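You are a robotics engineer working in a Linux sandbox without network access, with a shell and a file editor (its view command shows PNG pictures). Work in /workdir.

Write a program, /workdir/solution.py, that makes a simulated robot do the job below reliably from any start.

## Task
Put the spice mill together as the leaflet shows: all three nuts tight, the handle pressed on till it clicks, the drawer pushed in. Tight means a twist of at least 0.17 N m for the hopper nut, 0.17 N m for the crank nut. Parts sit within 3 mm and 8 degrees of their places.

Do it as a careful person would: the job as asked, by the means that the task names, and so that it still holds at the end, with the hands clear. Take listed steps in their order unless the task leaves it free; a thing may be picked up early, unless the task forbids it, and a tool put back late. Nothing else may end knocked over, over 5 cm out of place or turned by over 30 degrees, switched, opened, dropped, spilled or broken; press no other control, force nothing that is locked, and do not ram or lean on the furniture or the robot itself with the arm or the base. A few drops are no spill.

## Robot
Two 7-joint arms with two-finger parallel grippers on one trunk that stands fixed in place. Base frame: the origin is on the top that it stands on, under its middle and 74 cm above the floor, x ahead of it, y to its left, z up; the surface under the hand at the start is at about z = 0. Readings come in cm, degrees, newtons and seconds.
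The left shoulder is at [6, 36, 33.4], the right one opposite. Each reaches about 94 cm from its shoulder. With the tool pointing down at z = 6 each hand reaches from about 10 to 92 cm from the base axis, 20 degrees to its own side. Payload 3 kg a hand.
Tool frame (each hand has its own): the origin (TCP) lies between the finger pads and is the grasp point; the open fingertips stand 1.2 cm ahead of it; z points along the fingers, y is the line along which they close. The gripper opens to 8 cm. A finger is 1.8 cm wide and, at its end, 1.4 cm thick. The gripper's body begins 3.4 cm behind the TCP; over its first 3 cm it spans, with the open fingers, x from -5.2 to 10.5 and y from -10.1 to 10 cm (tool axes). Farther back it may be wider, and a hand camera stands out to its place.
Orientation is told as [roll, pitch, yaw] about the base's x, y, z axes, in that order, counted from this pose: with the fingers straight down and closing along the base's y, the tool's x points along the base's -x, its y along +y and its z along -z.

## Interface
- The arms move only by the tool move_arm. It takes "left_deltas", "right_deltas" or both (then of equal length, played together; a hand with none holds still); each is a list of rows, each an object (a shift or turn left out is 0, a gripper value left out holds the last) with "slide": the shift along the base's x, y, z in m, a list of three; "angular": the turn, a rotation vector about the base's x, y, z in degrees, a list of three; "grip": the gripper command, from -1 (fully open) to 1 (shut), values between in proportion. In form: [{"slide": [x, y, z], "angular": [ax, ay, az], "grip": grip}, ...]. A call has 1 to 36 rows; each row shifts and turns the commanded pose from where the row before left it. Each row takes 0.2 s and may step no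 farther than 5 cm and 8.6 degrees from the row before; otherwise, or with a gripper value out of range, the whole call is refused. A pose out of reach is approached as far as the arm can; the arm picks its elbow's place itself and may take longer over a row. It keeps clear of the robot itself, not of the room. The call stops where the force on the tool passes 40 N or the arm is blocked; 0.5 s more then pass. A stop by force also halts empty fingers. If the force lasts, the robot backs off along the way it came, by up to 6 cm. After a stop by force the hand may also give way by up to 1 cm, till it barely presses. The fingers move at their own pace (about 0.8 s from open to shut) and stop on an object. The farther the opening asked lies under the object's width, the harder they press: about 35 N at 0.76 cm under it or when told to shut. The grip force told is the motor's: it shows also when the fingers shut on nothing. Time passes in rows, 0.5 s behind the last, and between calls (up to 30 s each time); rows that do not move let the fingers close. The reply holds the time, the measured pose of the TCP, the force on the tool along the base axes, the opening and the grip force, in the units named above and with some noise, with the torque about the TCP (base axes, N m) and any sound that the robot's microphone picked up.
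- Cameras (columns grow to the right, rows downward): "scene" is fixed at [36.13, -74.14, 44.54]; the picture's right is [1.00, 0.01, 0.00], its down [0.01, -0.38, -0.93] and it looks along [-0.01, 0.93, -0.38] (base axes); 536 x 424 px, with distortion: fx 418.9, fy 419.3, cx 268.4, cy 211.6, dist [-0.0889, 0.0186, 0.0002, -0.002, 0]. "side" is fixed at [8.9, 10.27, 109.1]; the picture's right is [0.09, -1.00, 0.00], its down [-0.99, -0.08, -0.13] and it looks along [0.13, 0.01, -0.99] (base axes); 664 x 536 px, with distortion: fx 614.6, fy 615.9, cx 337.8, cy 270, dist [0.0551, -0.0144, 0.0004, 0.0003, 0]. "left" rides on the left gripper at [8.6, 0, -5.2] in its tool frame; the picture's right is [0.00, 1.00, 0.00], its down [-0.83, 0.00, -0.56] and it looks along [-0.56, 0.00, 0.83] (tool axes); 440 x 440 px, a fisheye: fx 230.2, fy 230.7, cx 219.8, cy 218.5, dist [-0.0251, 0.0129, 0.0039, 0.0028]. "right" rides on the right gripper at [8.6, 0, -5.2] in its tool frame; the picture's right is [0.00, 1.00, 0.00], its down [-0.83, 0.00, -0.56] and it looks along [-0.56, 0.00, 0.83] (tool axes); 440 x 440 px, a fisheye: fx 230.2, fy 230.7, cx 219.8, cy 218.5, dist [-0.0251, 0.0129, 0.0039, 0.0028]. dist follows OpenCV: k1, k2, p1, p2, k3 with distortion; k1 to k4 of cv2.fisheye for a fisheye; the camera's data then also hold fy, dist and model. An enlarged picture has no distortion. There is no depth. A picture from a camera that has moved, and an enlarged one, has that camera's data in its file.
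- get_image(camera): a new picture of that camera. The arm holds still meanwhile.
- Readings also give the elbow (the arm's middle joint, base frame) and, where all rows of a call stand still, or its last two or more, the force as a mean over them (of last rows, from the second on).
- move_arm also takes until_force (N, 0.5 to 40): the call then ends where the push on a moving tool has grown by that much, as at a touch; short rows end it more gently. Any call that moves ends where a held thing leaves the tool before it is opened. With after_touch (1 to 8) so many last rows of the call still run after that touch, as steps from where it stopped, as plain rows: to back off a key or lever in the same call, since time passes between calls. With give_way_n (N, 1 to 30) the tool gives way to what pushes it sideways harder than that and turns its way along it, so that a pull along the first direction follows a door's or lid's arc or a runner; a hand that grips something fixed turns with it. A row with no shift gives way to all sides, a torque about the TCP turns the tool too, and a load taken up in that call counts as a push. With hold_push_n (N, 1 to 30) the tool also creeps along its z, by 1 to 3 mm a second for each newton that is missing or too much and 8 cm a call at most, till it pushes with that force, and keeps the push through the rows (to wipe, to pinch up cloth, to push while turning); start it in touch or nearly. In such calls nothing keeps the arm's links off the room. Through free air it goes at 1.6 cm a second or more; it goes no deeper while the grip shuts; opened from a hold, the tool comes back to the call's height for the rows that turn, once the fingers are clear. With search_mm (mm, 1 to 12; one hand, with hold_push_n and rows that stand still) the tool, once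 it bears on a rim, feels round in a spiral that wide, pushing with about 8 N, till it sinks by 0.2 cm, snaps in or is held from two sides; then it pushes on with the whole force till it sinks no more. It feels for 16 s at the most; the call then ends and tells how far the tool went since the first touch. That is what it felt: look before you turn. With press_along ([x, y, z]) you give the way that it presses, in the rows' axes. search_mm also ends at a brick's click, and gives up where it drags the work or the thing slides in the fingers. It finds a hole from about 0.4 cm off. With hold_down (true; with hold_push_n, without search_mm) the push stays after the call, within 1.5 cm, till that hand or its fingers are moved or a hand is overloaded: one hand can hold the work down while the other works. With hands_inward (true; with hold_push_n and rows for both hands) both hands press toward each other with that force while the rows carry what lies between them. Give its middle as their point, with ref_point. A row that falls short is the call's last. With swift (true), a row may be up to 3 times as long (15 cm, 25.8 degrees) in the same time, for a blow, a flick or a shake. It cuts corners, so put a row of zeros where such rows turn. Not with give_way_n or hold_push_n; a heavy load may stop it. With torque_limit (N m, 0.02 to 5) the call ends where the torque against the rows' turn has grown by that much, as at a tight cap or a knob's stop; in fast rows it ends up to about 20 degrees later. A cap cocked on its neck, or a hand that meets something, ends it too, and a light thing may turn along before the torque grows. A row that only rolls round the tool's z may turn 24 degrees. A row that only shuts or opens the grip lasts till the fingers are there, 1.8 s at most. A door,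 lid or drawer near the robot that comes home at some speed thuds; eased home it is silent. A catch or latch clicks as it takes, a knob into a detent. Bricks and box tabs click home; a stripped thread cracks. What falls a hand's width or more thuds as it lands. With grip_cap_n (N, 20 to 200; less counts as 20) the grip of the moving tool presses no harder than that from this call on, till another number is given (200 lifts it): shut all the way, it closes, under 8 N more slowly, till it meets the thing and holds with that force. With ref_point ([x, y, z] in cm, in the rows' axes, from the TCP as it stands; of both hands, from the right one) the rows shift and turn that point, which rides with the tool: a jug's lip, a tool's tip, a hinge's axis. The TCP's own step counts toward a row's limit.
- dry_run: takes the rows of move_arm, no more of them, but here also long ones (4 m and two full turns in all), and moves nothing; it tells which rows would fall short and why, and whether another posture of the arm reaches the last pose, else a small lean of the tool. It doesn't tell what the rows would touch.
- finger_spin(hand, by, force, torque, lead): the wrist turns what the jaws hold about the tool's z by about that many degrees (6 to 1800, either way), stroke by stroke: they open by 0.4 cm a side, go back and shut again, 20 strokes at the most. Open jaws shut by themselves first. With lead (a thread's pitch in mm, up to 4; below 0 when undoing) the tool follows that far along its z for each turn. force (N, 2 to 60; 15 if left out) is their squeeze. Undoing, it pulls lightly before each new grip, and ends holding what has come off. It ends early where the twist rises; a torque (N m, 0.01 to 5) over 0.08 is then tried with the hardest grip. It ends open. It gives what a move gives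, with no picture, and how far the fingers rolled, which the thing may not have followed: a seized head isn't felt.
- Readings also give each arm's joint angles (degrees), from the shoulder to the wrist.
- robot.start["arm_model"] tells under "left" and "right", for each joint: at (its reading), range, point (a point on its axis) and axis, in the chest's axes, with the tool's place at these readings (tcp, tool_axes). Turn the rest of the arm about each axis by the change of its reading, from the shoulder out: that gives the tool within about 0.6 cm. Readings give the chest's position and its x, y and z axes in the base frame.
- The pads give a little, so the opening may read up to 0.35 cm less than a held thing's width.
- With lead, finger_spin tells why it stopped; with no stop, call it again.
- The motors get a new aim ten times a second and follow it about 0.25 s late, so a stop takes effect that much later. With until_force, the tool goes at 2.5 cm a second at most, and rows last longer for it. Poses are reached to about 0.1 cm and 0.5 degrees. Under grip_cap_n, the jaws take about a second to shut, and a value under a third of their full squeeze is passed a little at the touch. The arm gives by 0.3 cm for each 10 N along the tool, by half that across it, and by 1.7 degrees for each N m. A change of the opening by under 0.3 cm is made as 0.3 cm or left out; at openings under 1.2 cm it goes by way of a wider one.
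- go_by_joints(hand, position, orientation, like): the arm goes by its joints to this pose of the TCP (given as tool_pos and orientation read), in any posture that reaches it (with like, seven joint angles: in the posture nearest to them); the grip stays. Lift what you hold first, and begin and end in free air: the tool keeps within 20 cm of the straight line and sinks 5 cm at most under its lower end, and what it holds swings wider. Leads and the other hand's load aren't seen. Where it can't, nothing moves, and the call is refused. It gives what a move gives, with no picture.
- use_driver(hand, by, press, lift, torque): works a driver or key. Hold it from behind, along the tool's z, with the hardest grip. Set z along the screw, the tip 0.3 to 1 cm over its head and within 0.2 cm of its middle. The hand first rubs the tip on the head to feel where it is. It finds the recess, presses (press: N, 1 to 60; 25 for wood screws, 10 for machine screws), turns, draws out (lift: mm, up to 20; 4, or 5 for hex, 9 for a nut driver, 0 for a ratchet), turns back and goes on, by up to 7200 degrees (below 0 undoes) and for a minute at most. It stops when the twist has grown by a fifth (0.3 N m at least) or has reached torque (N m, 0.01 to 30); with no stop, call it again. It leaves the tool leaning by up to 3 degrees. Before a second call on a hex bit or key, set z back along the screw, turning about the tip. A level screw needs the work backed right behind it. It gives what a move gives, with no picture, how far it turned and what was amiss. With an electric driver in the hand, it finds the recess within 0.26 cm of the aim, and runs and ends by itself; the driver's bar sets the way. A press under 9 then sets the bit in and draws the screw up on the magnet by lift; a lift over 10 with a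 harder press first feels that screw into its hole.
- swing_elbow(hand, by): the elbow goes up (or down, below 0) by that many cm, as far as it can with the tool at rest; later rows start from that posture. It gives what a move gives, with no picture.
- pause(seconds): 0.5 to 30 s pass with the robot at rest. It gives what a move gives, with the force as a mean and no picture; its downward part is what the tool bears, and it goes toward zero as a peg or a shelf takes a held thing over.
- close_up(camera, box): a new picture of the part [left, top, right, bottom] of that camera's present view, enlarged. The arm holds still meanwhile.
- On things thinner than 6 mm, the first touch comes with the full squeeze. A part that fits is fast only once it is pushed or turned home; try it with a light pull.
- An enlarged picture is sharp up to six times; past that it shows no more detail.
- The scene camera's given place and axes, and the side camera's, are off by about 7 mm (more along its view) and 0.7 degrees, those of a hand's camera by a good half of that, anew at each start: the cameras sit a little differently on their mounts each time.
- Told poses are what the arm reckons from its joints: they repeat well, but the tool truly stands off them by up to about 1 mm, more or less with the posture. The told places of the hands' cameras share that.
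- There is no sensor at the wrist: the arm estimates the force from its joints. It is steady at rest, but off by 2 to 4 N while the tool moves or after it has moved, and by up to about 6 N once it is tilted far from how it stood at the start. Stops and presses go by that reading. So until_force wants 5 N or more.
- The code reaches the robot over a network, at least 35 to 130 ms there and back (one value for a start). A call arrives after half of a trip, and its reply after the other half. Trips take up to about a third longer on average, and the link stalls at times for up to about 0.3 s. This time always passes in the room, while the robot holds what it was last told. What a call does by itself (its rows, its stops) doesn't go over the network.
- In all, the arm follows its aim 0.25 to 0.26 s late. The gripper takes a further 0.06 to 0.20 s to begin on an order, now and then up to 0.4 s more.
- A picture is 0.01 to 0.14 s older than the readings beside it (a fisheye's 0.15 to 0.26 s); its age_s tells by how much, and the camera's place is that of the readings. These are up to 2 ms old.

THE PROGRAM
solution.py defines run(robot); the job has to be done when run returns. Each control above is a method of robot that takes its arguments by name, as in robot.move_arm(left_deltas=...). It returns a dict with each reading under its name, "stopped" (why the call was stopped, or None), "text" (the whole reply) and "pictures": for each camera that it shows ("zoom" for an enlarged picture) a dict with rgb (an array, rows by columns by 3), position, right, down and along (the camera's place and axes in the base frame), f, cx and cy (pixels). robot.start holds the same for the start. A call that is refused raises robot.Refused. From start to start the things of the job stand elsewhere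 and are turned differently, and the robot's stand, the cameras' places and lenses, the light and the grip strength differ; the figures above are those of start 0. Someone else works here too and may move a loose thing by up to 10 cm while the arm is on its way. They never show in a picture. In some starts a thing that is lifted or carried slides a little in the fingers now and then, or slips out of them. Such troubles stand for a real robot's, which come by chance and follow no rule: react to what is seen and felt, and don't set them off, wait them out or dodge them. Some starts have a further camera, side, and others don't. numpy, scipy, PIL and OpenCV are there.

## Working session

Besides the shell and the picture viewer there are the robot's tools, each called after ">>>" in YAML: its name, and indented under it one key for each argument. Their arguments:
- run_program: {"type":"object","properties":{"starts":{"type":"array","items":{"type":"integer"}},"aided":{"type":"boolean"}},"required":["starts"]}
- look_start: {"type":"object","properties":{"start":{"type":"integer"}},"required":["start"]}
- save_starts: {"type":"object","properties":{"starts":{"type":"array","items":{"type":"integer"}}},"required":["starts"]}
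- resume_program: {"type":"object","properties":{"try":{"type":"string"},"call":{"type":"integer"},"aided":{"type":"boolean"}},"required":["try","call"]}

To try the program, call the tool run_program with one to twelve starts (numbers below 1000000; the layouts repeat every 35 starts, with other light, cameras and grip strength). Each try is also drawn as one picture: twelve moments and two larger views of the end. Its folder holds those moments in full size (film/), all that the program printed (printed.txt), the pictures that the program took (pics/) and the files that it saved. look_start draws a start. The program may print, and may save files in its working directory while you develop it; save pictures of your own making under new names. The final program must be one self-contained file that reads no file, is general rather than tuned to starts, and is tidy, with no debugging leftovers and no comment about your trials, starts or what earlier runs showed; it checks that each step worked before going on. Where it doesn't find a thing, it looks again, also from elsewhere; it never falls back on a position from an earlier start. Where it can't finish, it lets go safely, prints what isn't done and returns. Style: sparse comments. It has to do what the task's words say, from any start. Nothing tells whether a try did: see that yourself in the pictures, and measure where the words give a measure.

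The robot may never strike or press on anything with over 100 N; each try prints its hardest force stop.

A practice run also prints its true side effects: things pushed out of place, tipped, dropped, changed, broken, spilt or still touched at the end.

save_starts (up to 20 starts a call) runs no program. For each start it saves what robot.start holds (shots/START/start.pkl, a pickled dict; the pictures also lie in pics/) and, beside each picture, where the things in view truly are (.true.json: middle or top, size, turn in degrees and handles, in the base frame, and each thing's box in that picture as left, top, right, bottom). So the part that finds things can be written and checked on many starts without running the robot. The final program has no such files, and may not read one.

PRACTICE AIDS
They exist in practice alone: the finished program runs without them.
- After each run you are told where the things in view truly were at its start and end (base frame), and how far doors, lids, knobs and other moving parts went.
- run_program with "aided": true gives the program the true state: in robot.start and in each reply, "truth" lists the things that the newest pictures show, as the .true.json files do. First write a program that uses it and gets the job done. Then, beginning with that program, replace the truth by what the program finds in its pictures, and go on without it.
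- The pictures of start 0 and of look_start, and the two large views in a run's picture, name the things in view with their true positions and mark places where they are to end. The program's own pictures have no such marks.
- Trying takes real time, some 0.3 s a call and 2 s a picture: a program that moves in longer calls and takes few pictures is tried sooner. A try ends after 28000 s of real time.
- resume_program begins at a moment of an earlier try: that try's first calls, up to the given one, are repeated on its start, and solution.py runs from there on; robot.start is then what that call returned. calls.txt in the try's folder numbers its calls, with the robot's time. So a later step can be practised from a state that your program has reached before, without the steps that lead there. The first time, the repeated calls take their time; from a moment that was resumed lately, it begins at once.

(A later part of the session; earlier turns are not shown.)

>>> run_program:
  starts: [33,17,24,28,30,34,3,13]
  aided: true

```text
start 33: the program ran to its end; ended at 1452 s after 1109 calls; force stops 0; side effects: none; picture: runs/057_start33/film.png
truly, at the start (base frame, cm): spice mill case middle [38.1, -2.7, 5.3], turned -85.0 degrees; burr spindle middle [39.2, 17.8, 6.2], turned -100.0 degrees; burr ring middle [38.2, 30.7, 1.2], turned -134.0 degrees; mill hopper middle [20.1, 15.9, 2.3], turned 105.0 degrees; spindle collar middle [50.2, 20.2, 0.6], turned 70.0 degrees; mill crank middle [41.6, -41.1, 1.2], turned 143.0 degrees; mill drawer middle [32.6, -25.2, 1.9], turned 176.0 degrees; hopper nut middle [23.6, -22.1, 0.7], turned 75.0 degrees; hopper nut middle [24.4, -34.9, 0.7], turned -38.0 degrees; crank nut middle [44.1,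 -23.5, 1.0], turned 55.0 degrees; crank handle middle [19.3, -15.9, 1.3], turned -107.0 degrees; mill leaflet middle [60.5, -4.3, 13.3], turned -92.0 degrees; spindle holder middle [39.2, 17.8, 0.9], turned -100.0 degrees
truly, at the end (base frame, cm): spice mill case middle [38.1, -2.5, 5.3], turned -89.0 degrees; burr spindle middle [38.0, -2.6, 10.8], turned -6.0 degrees; burr ring middle [38.1, -2.6, 8.2], turned -149.0 degrees; mill hopper middle [38.0, -2.5, 10.9], turned 92.0 degrees; spindle collar middle [38.1, -2.6, 13.7], turned -70.0 degrees; mill crank middle [38.1, -6.2, 15.5], turned -89.0 degrees; mill drawer middle [35.9, -2.5, 2.9], turned -89.0 degrees; hopper nut middle [38.3, -9.7, 9.7], turned 98.0 degrees; hopper nut middle [37.9, 4.7, 9.7], turned 13.0 degrees; crank nut middle [38.0, -2.6, 16.1], turned -29.0 degrees; crank handle middle [38.1, -9.8, 16.8], turned -60.0 degrees
the spice mill is together

start 17: the program ran to its end; ended at 1854 s after 1416 calls; force stops 0; side effects: none; picture: runs/057_start17/film.png
truly, at the start (base frame, cm): spice mill case middle [39.0, 8.5, 5.3], turned 127.0 degrees; burr spindle middle [28.0, 27.6, 6.2], turned -82.0 degrees; burr ring middle [44.7, 33.5, 1.2], turned -146.0 degrees; mill hopper middle [14.3, 13.6, 2.3], turned 46.0 degrees; spindle collar middle [32.0, 43.3, 0.6], turned -108.0 degrees; mill crank middle [20.2, -4.7, 1.2], turned 96.0 degrees; mill drawer middle [43.5, -19.4, 1.9], turned -103.0 degrees; hopper nut middle [21.1, -18.3, 0.7], turned -74.0 degrees; hopper nut middle [32.7, -20.9, 0.7], turned 137.0 degrees; crank nut middle [27.8, -6.9, 1.0], turned 88.0 degrees; crank handle middle [30.8, -28.9, 1.3], turned 39.0 degrees; mill leaflet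 middle [63.6, 8.4, 13.3], turned -90.0 degrees; spindle holder middle [28.0, 27.6, 0.9], turned -82.0 degrees
truly, at the end (base frame, cm): spice mill case middle [31.0, 8.2, 5.3], turned 126.0 degrees; burr spindle middle [31.0, 8.2, 10.8], turned -59.0 degrees; burr ring middle [31.0, 8.2, 8.2], turned 126.0 degrees; mill hopper middle [31.0, 8.2, 10.9], turned 126.0 degrees; spindle collar middle [31.0, 8.2, 13.7], turned -179.0 degrees; mill crank middle [28.7, 11.0, 15.5], turned 127.0 degrees; mill drawer middle [32.7, 9.5, 2.9], turned 126.0 degrees; hopper nut middle [35.2, 2.4, 9.8], turned -95.0 degrees; hopper nut middle [26.7, 14.0, 9.7], turned -163.0 degrees; crank nut middle [30.9, 8.2, 16.1], turned -39.0 degrees; crank handle middle [26.5, 13.9, 16.9], turned 37.0 degrees
trying again: the crank slipped out of the fingers
trying again: the crank had to be tipped over
trying again: the crank had to be tipped over
trying again: the crank slipped out of the fingers
trying again: the handle does not go in
the spice mill is together

start 24: the program ran to its end; ended at 1608 s after 1242 calls; force stops 0; side effects: none; picture: runs/057_start24/film.png
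truly, at the start (base frame, cm): spice mill case middle [38.0, 7.3, 5.3], turned 99.0 degrees; burr spindle middle [31.4, 29.2, 6.2], turned -112.0 degrees; burr ring middle [21.5, 8.7, 1.2], turned 111.0 degrees; mill hopper middle [20.8, 22.3, 2.3], turned 81.0 degrees; spindle collar middle [41.8, 30.3, 0.6], turned -59.0 degrees; mill crank middle [30.5, -15.6, 1.2], turned 132.0 degrees; mill drawer middle [15.0, -3.2, 1.9], turned 78.0 degrees; hopper nut middle [40.2, -9.5, 0.7], turned 172.0 degrees; hopper nut middle [44.4, -24.0, 0.7], turned -21.0 degrees; crank nut middle [17.6, -18.0, 1.0], turned -173.0 degrees; crank handle middle [11.8, -19.9, 1.3], turned -15.0 degrees; mill leaflet middle [61.0, 6.3, 13.3], turned -87.0 degrees; spindle holder middle [31.4, 29.2, 0.9], turned -112.0 degrees
truly, at the end (base frame, cm): spice mill case middle [28.6, 7.6, 5.3], turned 97.0 degrees; burr spindle middle [28.6, 7.5, 10.8], turned -180.0 degrees; burr ring middle [28.6, 7.6, 8.2], turned 158.0 degrees; mill hopper middle [28.6, 7.5, 10.9], turned 97.0 degrees; spindle collar middle [28.6, 7.5, 13.7], turned -120.0 degrees; mill crank middle [28.1, 11.1, 15.5], turned 98.0 degrees; mill drawer middle [30.8, 7.8, 2.9], turned 97.0 degrees; hopper nut middle [29.6, 0.4, 9.7], turned 167.0 degrees; hopper nut middle [27.7, 14.7, 9.7], turned -24.0 degrees; crank nut middle [28.6, 7.6, 16.1], turned -107.0 degrees; crank handle middle [27.6, 14.7, 16.9], turned 9.0 degrees
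trying again: the hopper slipped out of the fingers
trying again: the burr ring slipped out of the fingers
trying again: the burr ring slipped out of the fingers
the spice mill is together

start 28: the program ran to its end; ended at 1369 s after 1009 calls; force stops 0; side effects: none; picture: runs/057_start28/film.png
truly, at the start (base frame, cm): spice mill case middle [37.8, -0.4, 5.3], turned -151.0 degrees; burr spindle middle [38.3, 20.8, 6.2], turned -59.0 degrees; burr ring middle [11.1, -3.1, 1.2], turned -106.0 degrees; mill hopper middle [35.0, 35.0, 2.3], turned -27.0 degrees; spindle collar middle [20.9, 15.4, 0.6], turned -81.0 degrees; mill crank middle [21.9, -23.4, 1.2], turned -133.0 degrees; mill drawer middle [42.4, -21.6, 1.9], turned 7.0 degrees; hopper nut middle [9.8, -18.5, 0.7], turned -88.0 degrees; hopper nut middle [22.6, -1.3, 0.7], turned -103.0 degrees; crank nut middle [35.0, -35.6, 1.0], turned 6.0 degrees; crank handle middle [40.6, -43.8, 1.3], turned 172.0 degrees; mill leaflet middle [62.3, -5.1, 13.3], turned -91.0 degrees; spindle holder middle [38.3, 20.8, 0.9], turned -59.0 degrees
truly, at the end (base frame, cm): spice mill case middle [37.6, -0.3, 5.3], turned -151.0 degrees; burr spindle middle [37.5, -0.4, 10.8], turned -69.0 degrees; burr ring middle [37.6, -0.4, 8.2], turned -91.0 degrees; mill hopper middle [37.6, -0.4, 10.9], turned 30.0 degrees; spindle collar middle [37.5, -0.4, 13.7], turned -144.0 degrees; mill crank middle [34.4, -2.2, 15.5], turned -150.0 degrees; mill drawer middle [36.5, 1.5, 2.9], turned -151.0 degrees; hopper nut middle [31.3, -3.9, 9.7], turned -91.0 degrees; hopper nut middle [43.9, 3.2, 9.7], turned 122.0 degrees; crank nut middle [37.5, -0.4, 16.1], turned -169.0 degrees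; crank handle middle [31.2, -4.0, 16.8], turned 124.0 degrees
trying again: the collar is not where it was
the spice mill is together

start 30: the program ran to its end; ended at 1608 s after 1268 calls; force stops 0; side effects: none; picture: runs/057_start30/film.png
truly, at the start (base frame, cm): spice mill case middle [18.8, 14.7, 5.3], turned 166.0 degrees; burr spindle middle [27.6, 35.1, 6.2], turned -84.0 degrees; burr ring middle [40.8, 25.0, 1.2], turned -139.0 degrees; mill hopper middle [40.6, 64.8, 2.3], turned -135.0 degrees; spindle collar middle [28.3, 27.8, 0.6], turned -13.0 degrees; mill crank middle [8.1, -19.5, 1.2], turned -171.0 degrees; mill drawer middle [40.0, 3.1, 1.9], turned -56.0 degrees; hopper nut middle [41.6, 13.8, 0.7], turned -57.0 degrees; hopper nut middle [41.3, -20.6, 0.7], turned 178.0 degrees; crank nut middle [26.3, -6.1, 1.0], turned 69.0 degrees; crank handle middle [39.9, -12.3, 1.3], turned -136.0 degrees; mill leaflet middle [63.9, 22.7, 13.3], turned -90.0 degrees; spindle holder middle [27.6, 35.1, 0.9], turned -84.0 degrees
truly, at the end (base frame, cm): spice mill case middle [27.0, 8.9, 5.3], turned 165.0 degrees; burr spindle middle [27.0, 8.9, 10.8], turned -117.0 degrees; burr ring middle [27.0, 8.9, 8.2], turned -74.0 degrees; mill hopper middle [27.0, 8.9, 10.9], turned 165.0 degrees; spindle collar middle [26.9, 9.0, 13.7], turned -146.0 degrees; mill crank middle [23.4, 9.9, 15.5], turned 165.0 degrees; mill drawer middle [27.5, 11.0, 2.9], turned 165.0 degrees; hopper nut middle [34.0, 7.1, 9.7], turned -115.0 degrees; hopper nut middle [20.1, 10.8, 9.7], turned -170.0 degrees; crank nut middle [26.9, 9.0, 16.1], turned 96.0 degrees; crank handle middle [19.9, 10.9, 16.8], turned -115.0 degrees
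trying again: the hopper has shifted in the fingers
the spice mill is together

start 34: the program ran to its end; ended at 1564 s after 1222 calls; force stops 1, the hardest at 40 N; side effects: none; picture: runs/057_start34/film.png
truly, at the start (base frame, cm): spice mill case middle [39.5, 1.3, 5.3], turned 161.0 degrees; burr spindle middle [40.1, 18.0, 6.2], turned -115.0 degrees; burr ring middle [16.2, 22.7, 1.2], turned -19.0 degrees; mill hopper middle [27.9, 31.6, 2.3], turned 103.0 degrees; spindle collar middle [38.5, 38.6, 0.6], turned 139.0 degrees; mill crank middle [20.0, -7.6, 1.2], turned -73.0 degrees; mill drawer middle [33.5, -36.2, 1.9], turned -11.0 degrees; hopper nut middle [19.3, 10.6, 0.7], turned -77.0 degrees; hopper nut middle [47.1, -21.6, 0.7], turned -26.0 degrees; crank nut middle [12.0, 1.7, 1.0], turned 64.0 degrees; crank handle middle [11.4, -14.4, 1.3], turned 70.0 degrees; mill leaflet middle [63.2, 7.3, 13.3], turned -92.0 degrees; spindle holder middle [40.1, 18.0, 0.9], turned -115.0 degrees
truly, at the end (base frame, cm): spice mill case middle [37.6, -8.3, 5.3], turned 157.0 degrees; burr spindle middle [37.5, -8.3, 10.8], turned 58.0 degrees; burr ring middle [37.6, -8.3, 8.2], turned 37.0 degrees; mill hopper middle [37.5, -8.3, 10.9], turned 157.0 degrees; spindle collar middle [37.5, -8.3, 13.7], turned 116.0 degrees; mill crank middle [34.2, -6.8, 15.5], turned 156.0 degrees; mill drawer middle [38.4, -6.3, 2.9], turned 157.0 degrees; hopper nut middle [44.2, -11.1, 9.7], turned -143.0 degrees; hopper nut middle [30.9, -5.5, 9.7], turned -23.0 degrees; crank nut middle [37.4, -8.3, 16.1], turned -28.0 degrees; crank handle middle [30.8, -5.4, 16.8], turned 85.0 degrees
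trying again: the fingers met something beside the nut
the spice mill is together

start 3: the program ran to its end; ended at 1900 s after 1396 calls; force stops 0; side effects: none; picture: runs/057_start3/film.png
truly, at the start (base frame, cm): spice mill case middle [18.9, 2.8, 5.3], turned 75.0 degrees; burr spindle middle [48.2, 19.4, 6.2], turned -78.0 degrees; burr ring middle [41.9, 2.1, 1.2], turned -160.0 degrees; mill hopper middle [24.8, 43.8, 2.3], turned -104.0 degrees; spindle collar middle [31.3, 19.4, 0.6], turned -54.0 degrees; mill crank middle [5.3, -11.5, 1.2], turned -70.0 degrees; mill drawer middle [31.4, -18.2, 1.9], turned 3.0 degrees; hopper nut middle [31.7, 13.2, 0.7], turned 16.0 degrees; hopper nut middle [43.5, 10.1, 0.7], turned -13.0 degrees; crank nut middle [40.2, -24.0, 1.0], turned -168.0 degrees; crank handle middle [33.9, -1.0, 1.3], turned -168.0 degrees; mill leaflet middle [63.9, 7.8, 13.3], turned -92.0 degrees; spindle holder middle [48.2, 19.4, 0.9], turned -78.0 degrees
truly, at the end (base frame, cm): spice mill case middle [26.5, 2.8, 5.3], turned 76.0 degrees; burr spindle middle [26.5, 2.9, 10.8], turned -18.0 degrees; burr ring middle [26.5, 2.8, 8.2], turned -163.0 degrees; mill hopper middle [26.6, 2.9, 10.9], turned 77.0 degrees; spindle collar middle [26.6, 2.9, 13.7], turned 113.0 degrees; mill crank middle [27.3, 6.4, 15.5], turned 78.0 degrees; mill drawer middle [28.6, 2.4, 2.9], turned 76.0 degrees; hopper nut middle [24.8, -4.2, 9.8], turned -1.0 degrees; hopper nut middle [28.2, 9.8, 9.7], turned -45.0 degrees; crank nut middle [26.6, 2.9, 16.1], turned 133.0 degrees; crank handle middle [28.0, 10.0, 16.8], turned 28.0 degrees
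trying again: the hopper nut slipped out of the fingers
trying again: the crank slipped out of the fingers
trying again: the drawer does not go in
the spice mill is together

start 13: the program ran to its end; ended at 5286 s after 4942 calls; force stops 0; side effects: none; picture: runs/057_start13/film.png
truly, at the start (base frame, cm): spice mill case middle [28.2, 7.7, 5.3], turned 93.0 degrees; burr spindle middle [38.5, 30.0, 6.2], turned -110.0 degrees; burr ring middle [24.5, 24.8, 1.2], turned 80.0 degrees; mill hopper middle [28.3, 45.4, 2.3], turned -13.0 degrees; spindle collar middle [14.8, 19.8, 0.6], turned 57.0 degrees; mill crank middle [46.6, 1.1, 1.2], turned 16.0 degrees; mill drawer middle [35.7, -12.5, 1.9], turned 53.0 degrees; hopper nut middle [11.0, 7.0, 0.7], turned 90.0 degrees; hopper nut middle [39.7, 6.9, 0.7], turned -76.0 degrees; crank nut middle [17.6, -4.8, 1.0], turned 39.0 degrees; crank handle middle [19.3, -11.9, 1.3], turned 19.0 degrees; mill leaflet middle [63.1, 6.2, 13.3], turned -90.0 degrees; spindle holder middle [38.5, 30.0, 0.9], turned -110.0 degrees
truly, at the end (base frame, cm): spice mill case middle [28.3, 7.8, 5.3], turned 92.0 degrees; burr spindle middle [28.3, 7.8, 10.8], turned -92.0 degrees; burr ring middle [28.4, 7.8, 8.2], turned -28.0 degrees; mill hopper middle [28.4, 7.8, 10.9], turned -88.0 degrees; spindle collar middle [14.8, 19.8, 0.6], turned 57.0 degrees; mill crank middle [46.6, 1.1, 1.2], turned 16.0 degrees; mill drawer middle [35.7, -12.5, 1.9], turned 53.0 degrees; hopper nut middle [28.2, 15.0, 9.8], turned -32.0 degrees; hopper nut middle [39.7, 6.9, 0.7], turned -76.0 degrees; crank nut middle [17.6, -4.8, 1.0], turned 39.0 degrees; crank handle middle [19.3, -11.9, 1.3],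 turned 19.0 degrees
trying again: the hopper slipped out of the fingers
trying again: the hopper nut slipped out of the fingers
trying again: the hopper nut is not tight on its seat
trying again: the hopper nut is not tight on its seat
trying again: the hopper nut is not tight on its seat
trying again: the hopper nut is not tight on its seat
trying again: the hopper nut is not tight on its seat
trying again: the hopper nut is not tight on its seat
trying again: the hopper nut is not tight on its seat
trying again: the hopper nut is not tight on its seat
trying again: the hopper nut is not tight on its seat
trying again: the hopper nut is not tight on its seat
trying again: the hopper nut is not tight on its seat
stopping: too many tries
not done: first hopper nut tight, second hopper nut tight, collar on the spindle, crank on the square, crank nut tight, crank along the case, handle pressed on, crank still along the case, drawer pushed in, crank left along the case
```

```bash
cd /workdir; grep -E "twists|offset|NUTYAW|gripped|FAILED" runs/057_start13/log.txt | cut -c1-200 | head -70
```

```text
[102s #87] gripped pos[38.66, 29.86, 8.77] o[0.0, 20.0, -48.7] F[-0.5, -0.1, -0.2] M[-0.03, -0.13, 0.01] w0.96 g29.6
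[123s #109] offset spindle 0.65 [0.05 0.01 0.2 ] ypr[-1.1  0.1 -0.5]
[139s #123] gripped pos[24.67, 25.03, 2.62] o[-0.4, 44.8, 49.3] F[1.4, -2.9, 0.9] M[0.34, 0.15, -0.18] w4.2 g30.0
[163s #146] offset burr ring 0.72 [-0.02  0.03 -0.16] ypr[-0.3  0.  -0.2]
[179s #158] gripped pos[28.53, 45.3, 4.61] o[-0.1, 20.1, -13.2] F[-0.4, 0.8, 0.1] M[-0.08, -0.19, 0.11] w1.8 g29.7
[180s #159] FAILED the hopper slipped out of the fingers
[206s #180] gripped pos[29.48, 45.21, 4.71] o[-0.2, 20.2, 46.5] F[0.0, 0.7, 2.3] M[-0.06, -0.27, 0.06] w7.11 g29.9
[228s #200] offset hopper 0.82 [ 0.03 -0.02  0.03] ypr[ 0.3 -0.1 -0.2]
[258s #213] gripped pos[11.33, 7.12, 1.84] o[-0.2, 19.8, -1.5] F[0.8, -0.3, -1.1] M[-0.1, 0.14, -0.06] w2.43 g30.3
[262s #217] FAILED the hopper nut slipped out of the fingers
[299s #245] gripped pos[14.58, 9.3, 1.39] o[-0.2, 0.0, -0.5] F[-0.5, -1.2, 0.4] M[-0.13, 0.01, -0.07] w2.43 g30.2
[324s #272] offset hopper nut 0.79 [ 0.04  0.02 -0.03] ypr[ 0.  -0.4 -0.1]
[463s #346] twists [-0.09 -0.09 -0.02 -0.04 -0.05 -0.03 -0.01 -0.12 -0.02  0.01 -0.05  0.01] -0.04 [3.36, 3.36, 3.36, 3.36, 3.36, 3.36, 3.36, 3.36, 3.36, 3.36, 3.36, 3.36]
[475s #359] twists [-0.05 -0.14  0.   -0.02 -0.11 -0.08 -0.02  0.03 -0.03 -0.07 -0.13 -0.07] -0.06 [2.37, 2.37, 2.37, 2.37, 2.37, 2.37, 2.37, 2.37, 2.37, 2.37, 2.37, 2.37]
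[492s #374] twists [-0.09 -0.06 -0.06 -0.02 -0.06  0.   -0.07  0.06  0.13 -0.03  0.02 -0.05] -0.02 [3.36, 3.36, 3.36, 3.36, 3.36, 3.36, 3.36, 3.36, 3.36, 3.36, 3.36, 3.36]
[504s #387] twists [ 0.07 -0.06  0.03  0.01 -0.05 -0.05 -0.04 -0.09 -0.04 -0.03  0.02  0.  ] -0.02 [2.37, 2.37, 2.37, 2.37, 2.37, 2.37, 2.37, 2.37, 2.37, 2.37, 2.37, 2.37]
[521s #402] twists [ 0.06 -0.03 -0.02 -0.03 -0.08 -0.01 -0.08  0.07 -0.01  0.   -0.01 -0.06] -0.02 [3.36, 3.36, 3.36, 3.36, 3.36, 3.36, 3.36, 3.36, 3.36, 3.36, 3.36, 3.36]
[534s #415] twists [ 0.03 -0.15 -0.04  0.03  0.03 -0.03 -0.18 -0.08 -0.07 -0.03 -0.15 -0.08] -0.06 [2.37, 2.37, 2.37, 2.37, 2.37, 2.37, 2.37, 2.37, 2.37, 2.37, 2.37, 2.37]
[550s #430] twists [-0.08 -0.04 -0.02 -0.1  -0.09 -0.03 -0.1  -0.05 -0.02  0.03 -0.05 -0.01] -0.05 [3.36, 3.36, 3.36, 3.36, 3.36, 3.36, 3.36, 3.36, 3.36, 3.36, 3.36, 3.36]
[563s #443] twists [-0.11 -0.04 -0.09 -0.09 -0.05 -0.09 -0.11 -0.07 -0.02  0.   -0.02 -0.04] -0.06 [2.37, 2.37, 2.37, 2.37, 2.37, 2.37, 2.37, 2.37, 2.37, 2.37, 2.37, 2.37]
[580s #458] twists [-0.08 -0.14 -0.03 -0.15 -0.07 -0.02 -0.07 -0.06  0.03 -0.03  0.02  0.01] -0.05 [3.36, 3.36, 3.36, 3.36, 3.36, 3.36, 3.36, 3.36, 3.36, 3.36, 3.36, 3.36]
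[592s #471] twists [ 0.   -0.1  -0.04 -0.05 -0.05 -0.06 -0.1  -0.11 -0.06  0.01 -0.13 -0.13] -0.07 [2.37, 2.37, 2.37, 2.37, 2.37, 2.37, 2.37, 2.37, 2.37, 2.37, 2.37, 2.37]
[609s #486] twists [ 0.02 -0.06 -0.06  0.    0.01 -0.03  0.   -0.12 -0.11 -0.01 -0.09 -0.1 ] -0.05 [3.36, 3.36, 3.36, 3.36, 3.36, 3.36, 3.36, 3.36, 3.36, 3.36, 3.36, 3.36]
[621s #499] twists [-0.03  0.01  0.07  0.09  0.07  0.02 -0.08 -0.01 -0.04  0.03  0.01  0.05] 0.02 [2.37, 2.37, 2.37, 2.37, 2.37, 2.37, 2.37, 2.37, 2.37, 2.37, 2.37, 2.37]
[637s #514] twists [-0.11 -0.17 -0.05 -0.01 -0.04  0.   -0.07 -0.04  0.   -0.02 -0.04  0.03] -0.04 [3.36, 3.36, 3.36, 3.36, 3.36, 3.36, 3.36, 3.36, 3.36, 3.36, 3.36, 3.36]
[649s #527] twists [ 0.04  0.03  0.05  0.03  0.01  0.03 -0.12 -0.04 -0.06 -0.01 -0.05  0.  ] -0.01 [2.4, 2.4, 2.4, 2.4, 2.4, 2.4, 2.4, 2.4, 2.4, 2.4, 2.4, 2.4]
[666s #542] twists [ 0.   -0.05 -0.03  0.05 -0.18  0.09 -0.03 -0.08 -0.03 -0.01 -0.02 -0.05] -0.03 [3.42, 3.42, 3.42, 3.42, 3.42, 3.42, 3.42, 3.42, 3.42, 3.42, 3.42, 3.42]
[679s #555] twists [-0.05 -0.06  0.01  0.   -0.07 -0.03 -0.02 -0.09 -0.02 -0.01  0.05 -0.13] -0.04 [2.43, 2.43, 2.43, 2.43, 2.43, 2.43, 2.43, 2.43, 2.43, 2.43, 2.43, 2.43]
[696s #570] twists [ 0.    0.    0.02 -0.15 -0.05 -0.02  0.02 -0.06 -0.03 -0.02 -0.05  0.05] -0.02 [3.42, 3.42, 3.42, 3.42, 3.42, 3.42, 3.42, 3.42, 3.42, 3.42, 3.42, 3.42]
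[708s #583] twists [-0.02 -0.01 -0.14 -0.01  0.01  0.   -0.04 -0.02 -0.03  0.    0.    0.02] -0.02 [2.43, 2.43, 2.43, 2.43, 2.43, 2.43, 2.43, 2.43, 2.43, 2.43, 2.43, 2.43]
[725s #598] twists [ 0.   -0.03 -0.02 -0.01 -0.02 -0.03  0.03  0.13  0.03 -0.04 -0.05 -0.12] -0.01 [3.42, 3.42, 3.42, 3.42, 3.42, 3.42, 3.42, 3.42, 3.42, 3.42, 3.42, 3.42]
[737s #611] twists [-0.03 -0.02 -0.13 -0.09 -0.08 -0.01  0.04 -0.04 -0.07 -0.06 -0.01 -0.05] -0.05 [2.43, 2.43, 2.43, 2.43, 2.43, 2.43, 2.43, 2.43, 2.43, 2.43, 2.43, 2.43]
[754s #626] twists [-0.08 -0.03 -0.1  -0.03 -0.04 -0.01 -0.04 -0.07 -0.12  0.02  0.   -0.05] -0.05 [3.42, 3.42, 3.42, 3.42, 3.42, 3.42, 3.42, 3.42, 3.42, 3.42, 3.42, 3.42]
[767s #639] twists [-0.04 -0.04 -0.02  0.03  0.03 -0.07 -0.06 -0.11 -0.09 -0.13 -0.14 -0.14] -0.06 [2.4, 2.4, 2.4, 2.4, 2.4, 2.4, 2.4, 2.4, 2.4, 2.4, 2.4, 2.4]
[784s #654] twists [-0.04 -0.09 -0.21 -0.09 -0.06 -0.04 -0.03 -0.04 -0.07 -0.04 -0.07 -0.11] -0.07 [3.42, 3.42, 3.42, 3.42, 3.42, 3.42, 3.42, 3.42, 3.42, 3.42, 3.42, 3.42]
[796s #667] twists [-0.1  -0.19 -0.02 -0.15 -0.05 -0.07 -0.13 -0.03 -0.17 -0.18 -0.06 -0.12] -0.11 [2.43, 2.43, 2.43, 2.43, 2.43, 2.43, 2.43, 2.43, 2.43, 2.43, 2.43, 2.43]
[813s #682] twists [-0.17 -0.04 -0.02 -0.01 -0.08 -0.06 -0.06 -0.01 -0.1  -0.14 -0.09 -0.07] -0.07 [3.42, 3.42, 3.42, 3.42, 3.42, 3.42, 3.42, 3.42, 3.42, 3.42, 3.42, 3.42]
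[826s #695] twists [-0.13 -0.18 -0.14 -0.12 -0.15 -0.1  -0.14 -0.09 -0.11 -0.01 -0.1  -0.06] -0.11 [2.4, 2.4, 2.4, 2.4, 2.4, 2.4, 2.4, 2.4, 2.4, 2.4, 2.4, 2.4]
[843s #710] twists [-0.18 -0.18 -0.14 -0.13 -0.04 -0.11 -0.1  -0.16 -0.19 -0.06 -0.05 -0.07] -0.12 [3.42, 3.42, 3.42, 3.42, 3.42, 3.42, 3.42, 3.42, 3.42, 3.42, 3.42, 3.42]
[856s #723] twists [-0.04 -0.08 -0.16 -0.18 -0.12 -0.12 -0.18 -0.13 -0.18 -0.05 -0.05 -0.06] -0.11 [2.4, 2.4, 2.4, 2.4, 2.4, 2.4, 2.4, 2.4, 2.4, 2.4, 2.4, 2.4]
[859s #728] NUTYAW hopper nut -24 [28.36  7.81]
[859s #729] offset hopper nut 0.73 [0.07 0.   0.01] ypr[-0.1 -1.3  0.6]
[859s #730] FAILED the hopper nut is not tight on its seat
[904s #767] twists [-0.08 -0.13 -0.06 -0.12 -0.15 -0.09 -0.12 -0.12 -0.08 -0.1  -0.22 -0.04] -0.11 [3.42, 3.42, 3.42, 3.42, 3.42, 3.42, 3.42, 3.42, 3.42, 3.42, 3.42, 3.42]
[918s #780] twists [-0.11 -0.04 -0.11 -0.05 -0.13  0.02 -0.21 -0.09 -0.15 -0.1  -0.16 -0.04] -0.1 [2.43, 2.43, 2.43, 2.43, 2.43, 2.43, 2.43, 2.43, 2.43, 2.43, 2.43, 2.43]
[935s #795] twists [-0.09 -0.05 -0.04  0.02 -0.04 -0.07  0.02  0.   -0.02 -0.06 -0.07 -0.09] -0.04 [3.42, 3.42, 3.42, 3.42, 3.42, 3.42, 3.42, 3.42, 3.42, 3.42, 3.42, 3.42]
[947s #808] twists [-0.07 -0.09 -0.03 -0.04 -0.07 -0.03 -0.08 -0.08 -0.11 -0.07 -0.07 -0.02] -0.06 [2.4, 2.4, 2.4, 2.4, 2.4, 2.4, 2.4, 2.4, 2.4, 2.4, 2.4, 2.4]
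[964s #823] twists [-0.02  0.   -0.02 -0.07 -0.12 -0.08 -0.05 -0.12 -0.05 -0.16 -0.06 -0.14] -0.07 [3.39, 3.39, 3.39, 3.39, 3.39, 3.39, 3.39, 3.39, 3.39, 3.39, 3.39, 3.39]
[976s #836] twists [-0.1  -0.1  -0.09 -0.03 -0.06 -0.07 -0.13 -0.06 -0.06 -0.08 -0.08 -0.08] -0.08 [2.4, 2.4, 2.4, 2.4, 2.4, 2.4, 2.4, 2.4, 2.4, 2.4, 2.4, 2.4]
[994s #851] twists [-0.07 -0.09 -0.09 -0.08 -0.04 -0.02 -0.09 -0.08 -0.08 -0.17 -0.12 -0.03] -0.08 [3.42, 3.42, 3.42, 3.42, 3.42, 3.42, 3.42, 3.42, 3.42, 3.42, 3.42, 3.42]
[1006s #864] twists [-0.02 -0.14 -0.12 -0.14 -0.09 -0.04 -0.06 -0.04 -0.13 -0.07 -0.11 -0.1 ] -0.09 [2.4, 2.4, 2.4, 2.4, 2.4, 2.4, 2.4, 2.4, 2.4, 2.4, 2.4, 2.4]
[1023s #879] twists [-0.02 -0.17 -0.15 -0.12 -0.2  -0.03 -0.1  -0.07 -0.06 -0.03 -0.04 -0.12] -0.09 [3.42, 3.42, 3.42, 3.42, 3.42, 3.42, 3.42, 3.42, 3.42, 3.42, 3.42, 3.42]
[1036s #892] twists [-0.1  -0.02 -0.09 -0.13 -0.1  -0.07 -0.06 -0.08 -0.12 -0.13 -0.12 -0.15] -0.1 [2.4, 2.4, 2.4, 2.4, 2.4, 2.4, 2.4, 2.4, 2.4, 2.4, 2.4, 2.4]
[1052s #907] twists [-0.1  -0.15 -0.09 -0.07 -0.06 -0.21 -0.25 -0.11 -0.04 -0.17 -0.08 -0.1 ] -0.12 [3.42, 3.42, 3.42, 3.42, 3.42, 3.42, 3.42, 3.42, 3.42, 3.42, 3.42, 3.42]
[1065s #920] twists [-0.12 -0.07 -0.1  -0.08 -0.06 -0.08 -0.11 -0.18 -0.14 -0.09 -0.17 -0.05] -0.1 [2.4, 2.4, 2.4, 2.4, 2.4, 2.4, 2.4, 2.4, 2.4, 2.4, 2.4, 2.4]
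[1082s #935] twists [-0.15 -0.07 -0.11 -0.13 -0.02 -0.13 -0.12 -0.13 -0.11 -0.11 -0.09 -0.14] -0.11 [3.42, 3.42, 3.42, 3.42, 3.42, 3.42, 3.42, 3.42, 3.42, 3.42, 3.42, 3.42]
[1094s #948] twists [-0.18 -0.05 -0.08 -0.06  0.02 -0.07 -0.18 -0.16 -0.17 -0.15 -0.16 -0.08] -0.11 [2.43, 2.43, 2.43, 2.43, 2.43, 2.43, 2.43, 2.43, 2.43, 2.43, 2.43, 2.43]
[1111s #963] twists [ 0.01 -0.11 -0.1  -0.09 -0.06 -0.15 -0.16 -0.1  -0.05 -0.09 -0.08 -0.06] -0.09 [3.42, 3.42, 3.42, 3.42, 3.42, 3.42, 3.42, 3.42, 3.42, 3.42, 3.42, 3.42]
[1123s #976] twists [-0.22 -0.11 -0.19 -0.12 -0.09 -0.05 -0.08  0.02 -0.1  -0.16 -0.08 -0.1 ] -0.11 [2.4, 2.4, 2.4, 2.4, 2.4, 2.4, 2.4, 2.4, 2.4, 2.4, 2.4, 2.4]
[1140s #991] twists [-0.08 -0.11 -0.02 -0.12 -0.04 -0.11 -0.07 -0.1  -0.1  -0.09 -0.01 -0.13] -0.08 [3.42, 3.42, 3.42, 3.42, 3.42, 3.42, 3.42, 3.42, 3.42, 3.42, 3.42, 3.42]
[1153s #1004] twists [-0.14 -0.12 -0.13 -0.08 -0.19 -0.1  -0.09 -0.07 -0.07 -0.13 -0.03 -0.13] -0.11 [2.4, 2.4, 2.4, 2.4, 2.4, 2.4, 2.4, 2.4, 2.4, 2.4, 2.4, 2.4]
[1170s #1019] twists [ 0.01 -0.14 -0.09 -0.1  -0.14 -0.09 -0.1  -0.1  -0.12 -0.02 -0.11 -0.14] -0.1 [3.42, 3.42, 3.42, 3.42, 3.42, 3.42, 3.42, 3.42, 3.42, 3.42, 3.42, 3.42]
[1182s #1032] twists [-0.12 -0.08 -0.18 -0.09 -0.1  -0.09 -0.12 -0.09 -0.14 -0.16 -0.23 -0.15] -0.13 [2.4, 2.4, 2.4, 2.4, 2.4, 2.4, 2.4, 2.4, 2.4, 2.4, 2.4, 2.4]
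[1199s #1047] twists [-0.16 -0.13 -0.08 -0.18 -0.14 -0.14 -0.16 -0.17 -0.25 -0.11 -0.1  -0.02] -0.14 [3.42, 3.42, 3.42, 3.42, 3.42, 3.42, 3.42, 3.42, 3.42, 3.42, 3.42, 3.42]
[1212s #1060] twists [-0.08 -0.16 -0.2  -0.17 -0.1   0.01 -0.21 -0.08 -0.02 -0.08 -0.16 -0.08] -0.11 [2.43, 2.43, 2.43, 2.43, 2.43, 2.43, 2.43, 2.43, 2.43, 2.43, 2.43, 2.43]
[1229s #1075] twists [-0.06 -0.1  -0.15 -0.2  -0.08 -0.17 -0.24 -0.1  -0.17 -0.11 -0.07 -0.18] -0.14 [3.42, 3.42, 3.42, 3.42, 3.42, 3.42, 3.42, 3.42, 3.42, 3.42, 3.42, 3.42]
[1241s #1088] twists [-0.09 -0.04 -0.18 -0.21 -0.1  -0.06 -0.05 -0.09 -0.2  -0.07 -0.09 -0.18] -0.11 [2.43, 2.43, 2.43, 2.43, 2.43, 2.43, 2.43, 2.43, 2.43, 2.43, 2.43, 2.43]
[1258s #1103] twists [-0.07  0.03 -0.11 -0.07 -0.02 -0.15 -0.05 -0.04 -0.1  -0.13 -0.15 -0.14] -0.08 [3.42, 3.42, 3.42, 3.42, 3.42, 3.42, 3.42, 3.42, 3.42, 3.42, 3.42, 3.42]
[1270s #1116] twists [-0.12 -0.13 -0.06 -0.17 -0.03 -0.16 -0.1  -0.06 -0.06 -0.13 -0.01 -0.09] -0.09 [2.43, 2.43, 2.43, 2.43, 2.43, 2.43, 2.43, 2.43, 2.43, 2.43, 2.43, 2.43]
[1287s #1131] twists [-0.07 -0.06 -0.03 -0.08 -0.18 -0.07 -0.05 -0.12 -0.15 -0.15 -0.12 -0.08] -0.1 [3.42, 3.42, 3.42, 3.42, 3.42, 3.42, 3.42, 3.42, 3.42, 3.42, 3.42, 3.42]
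```

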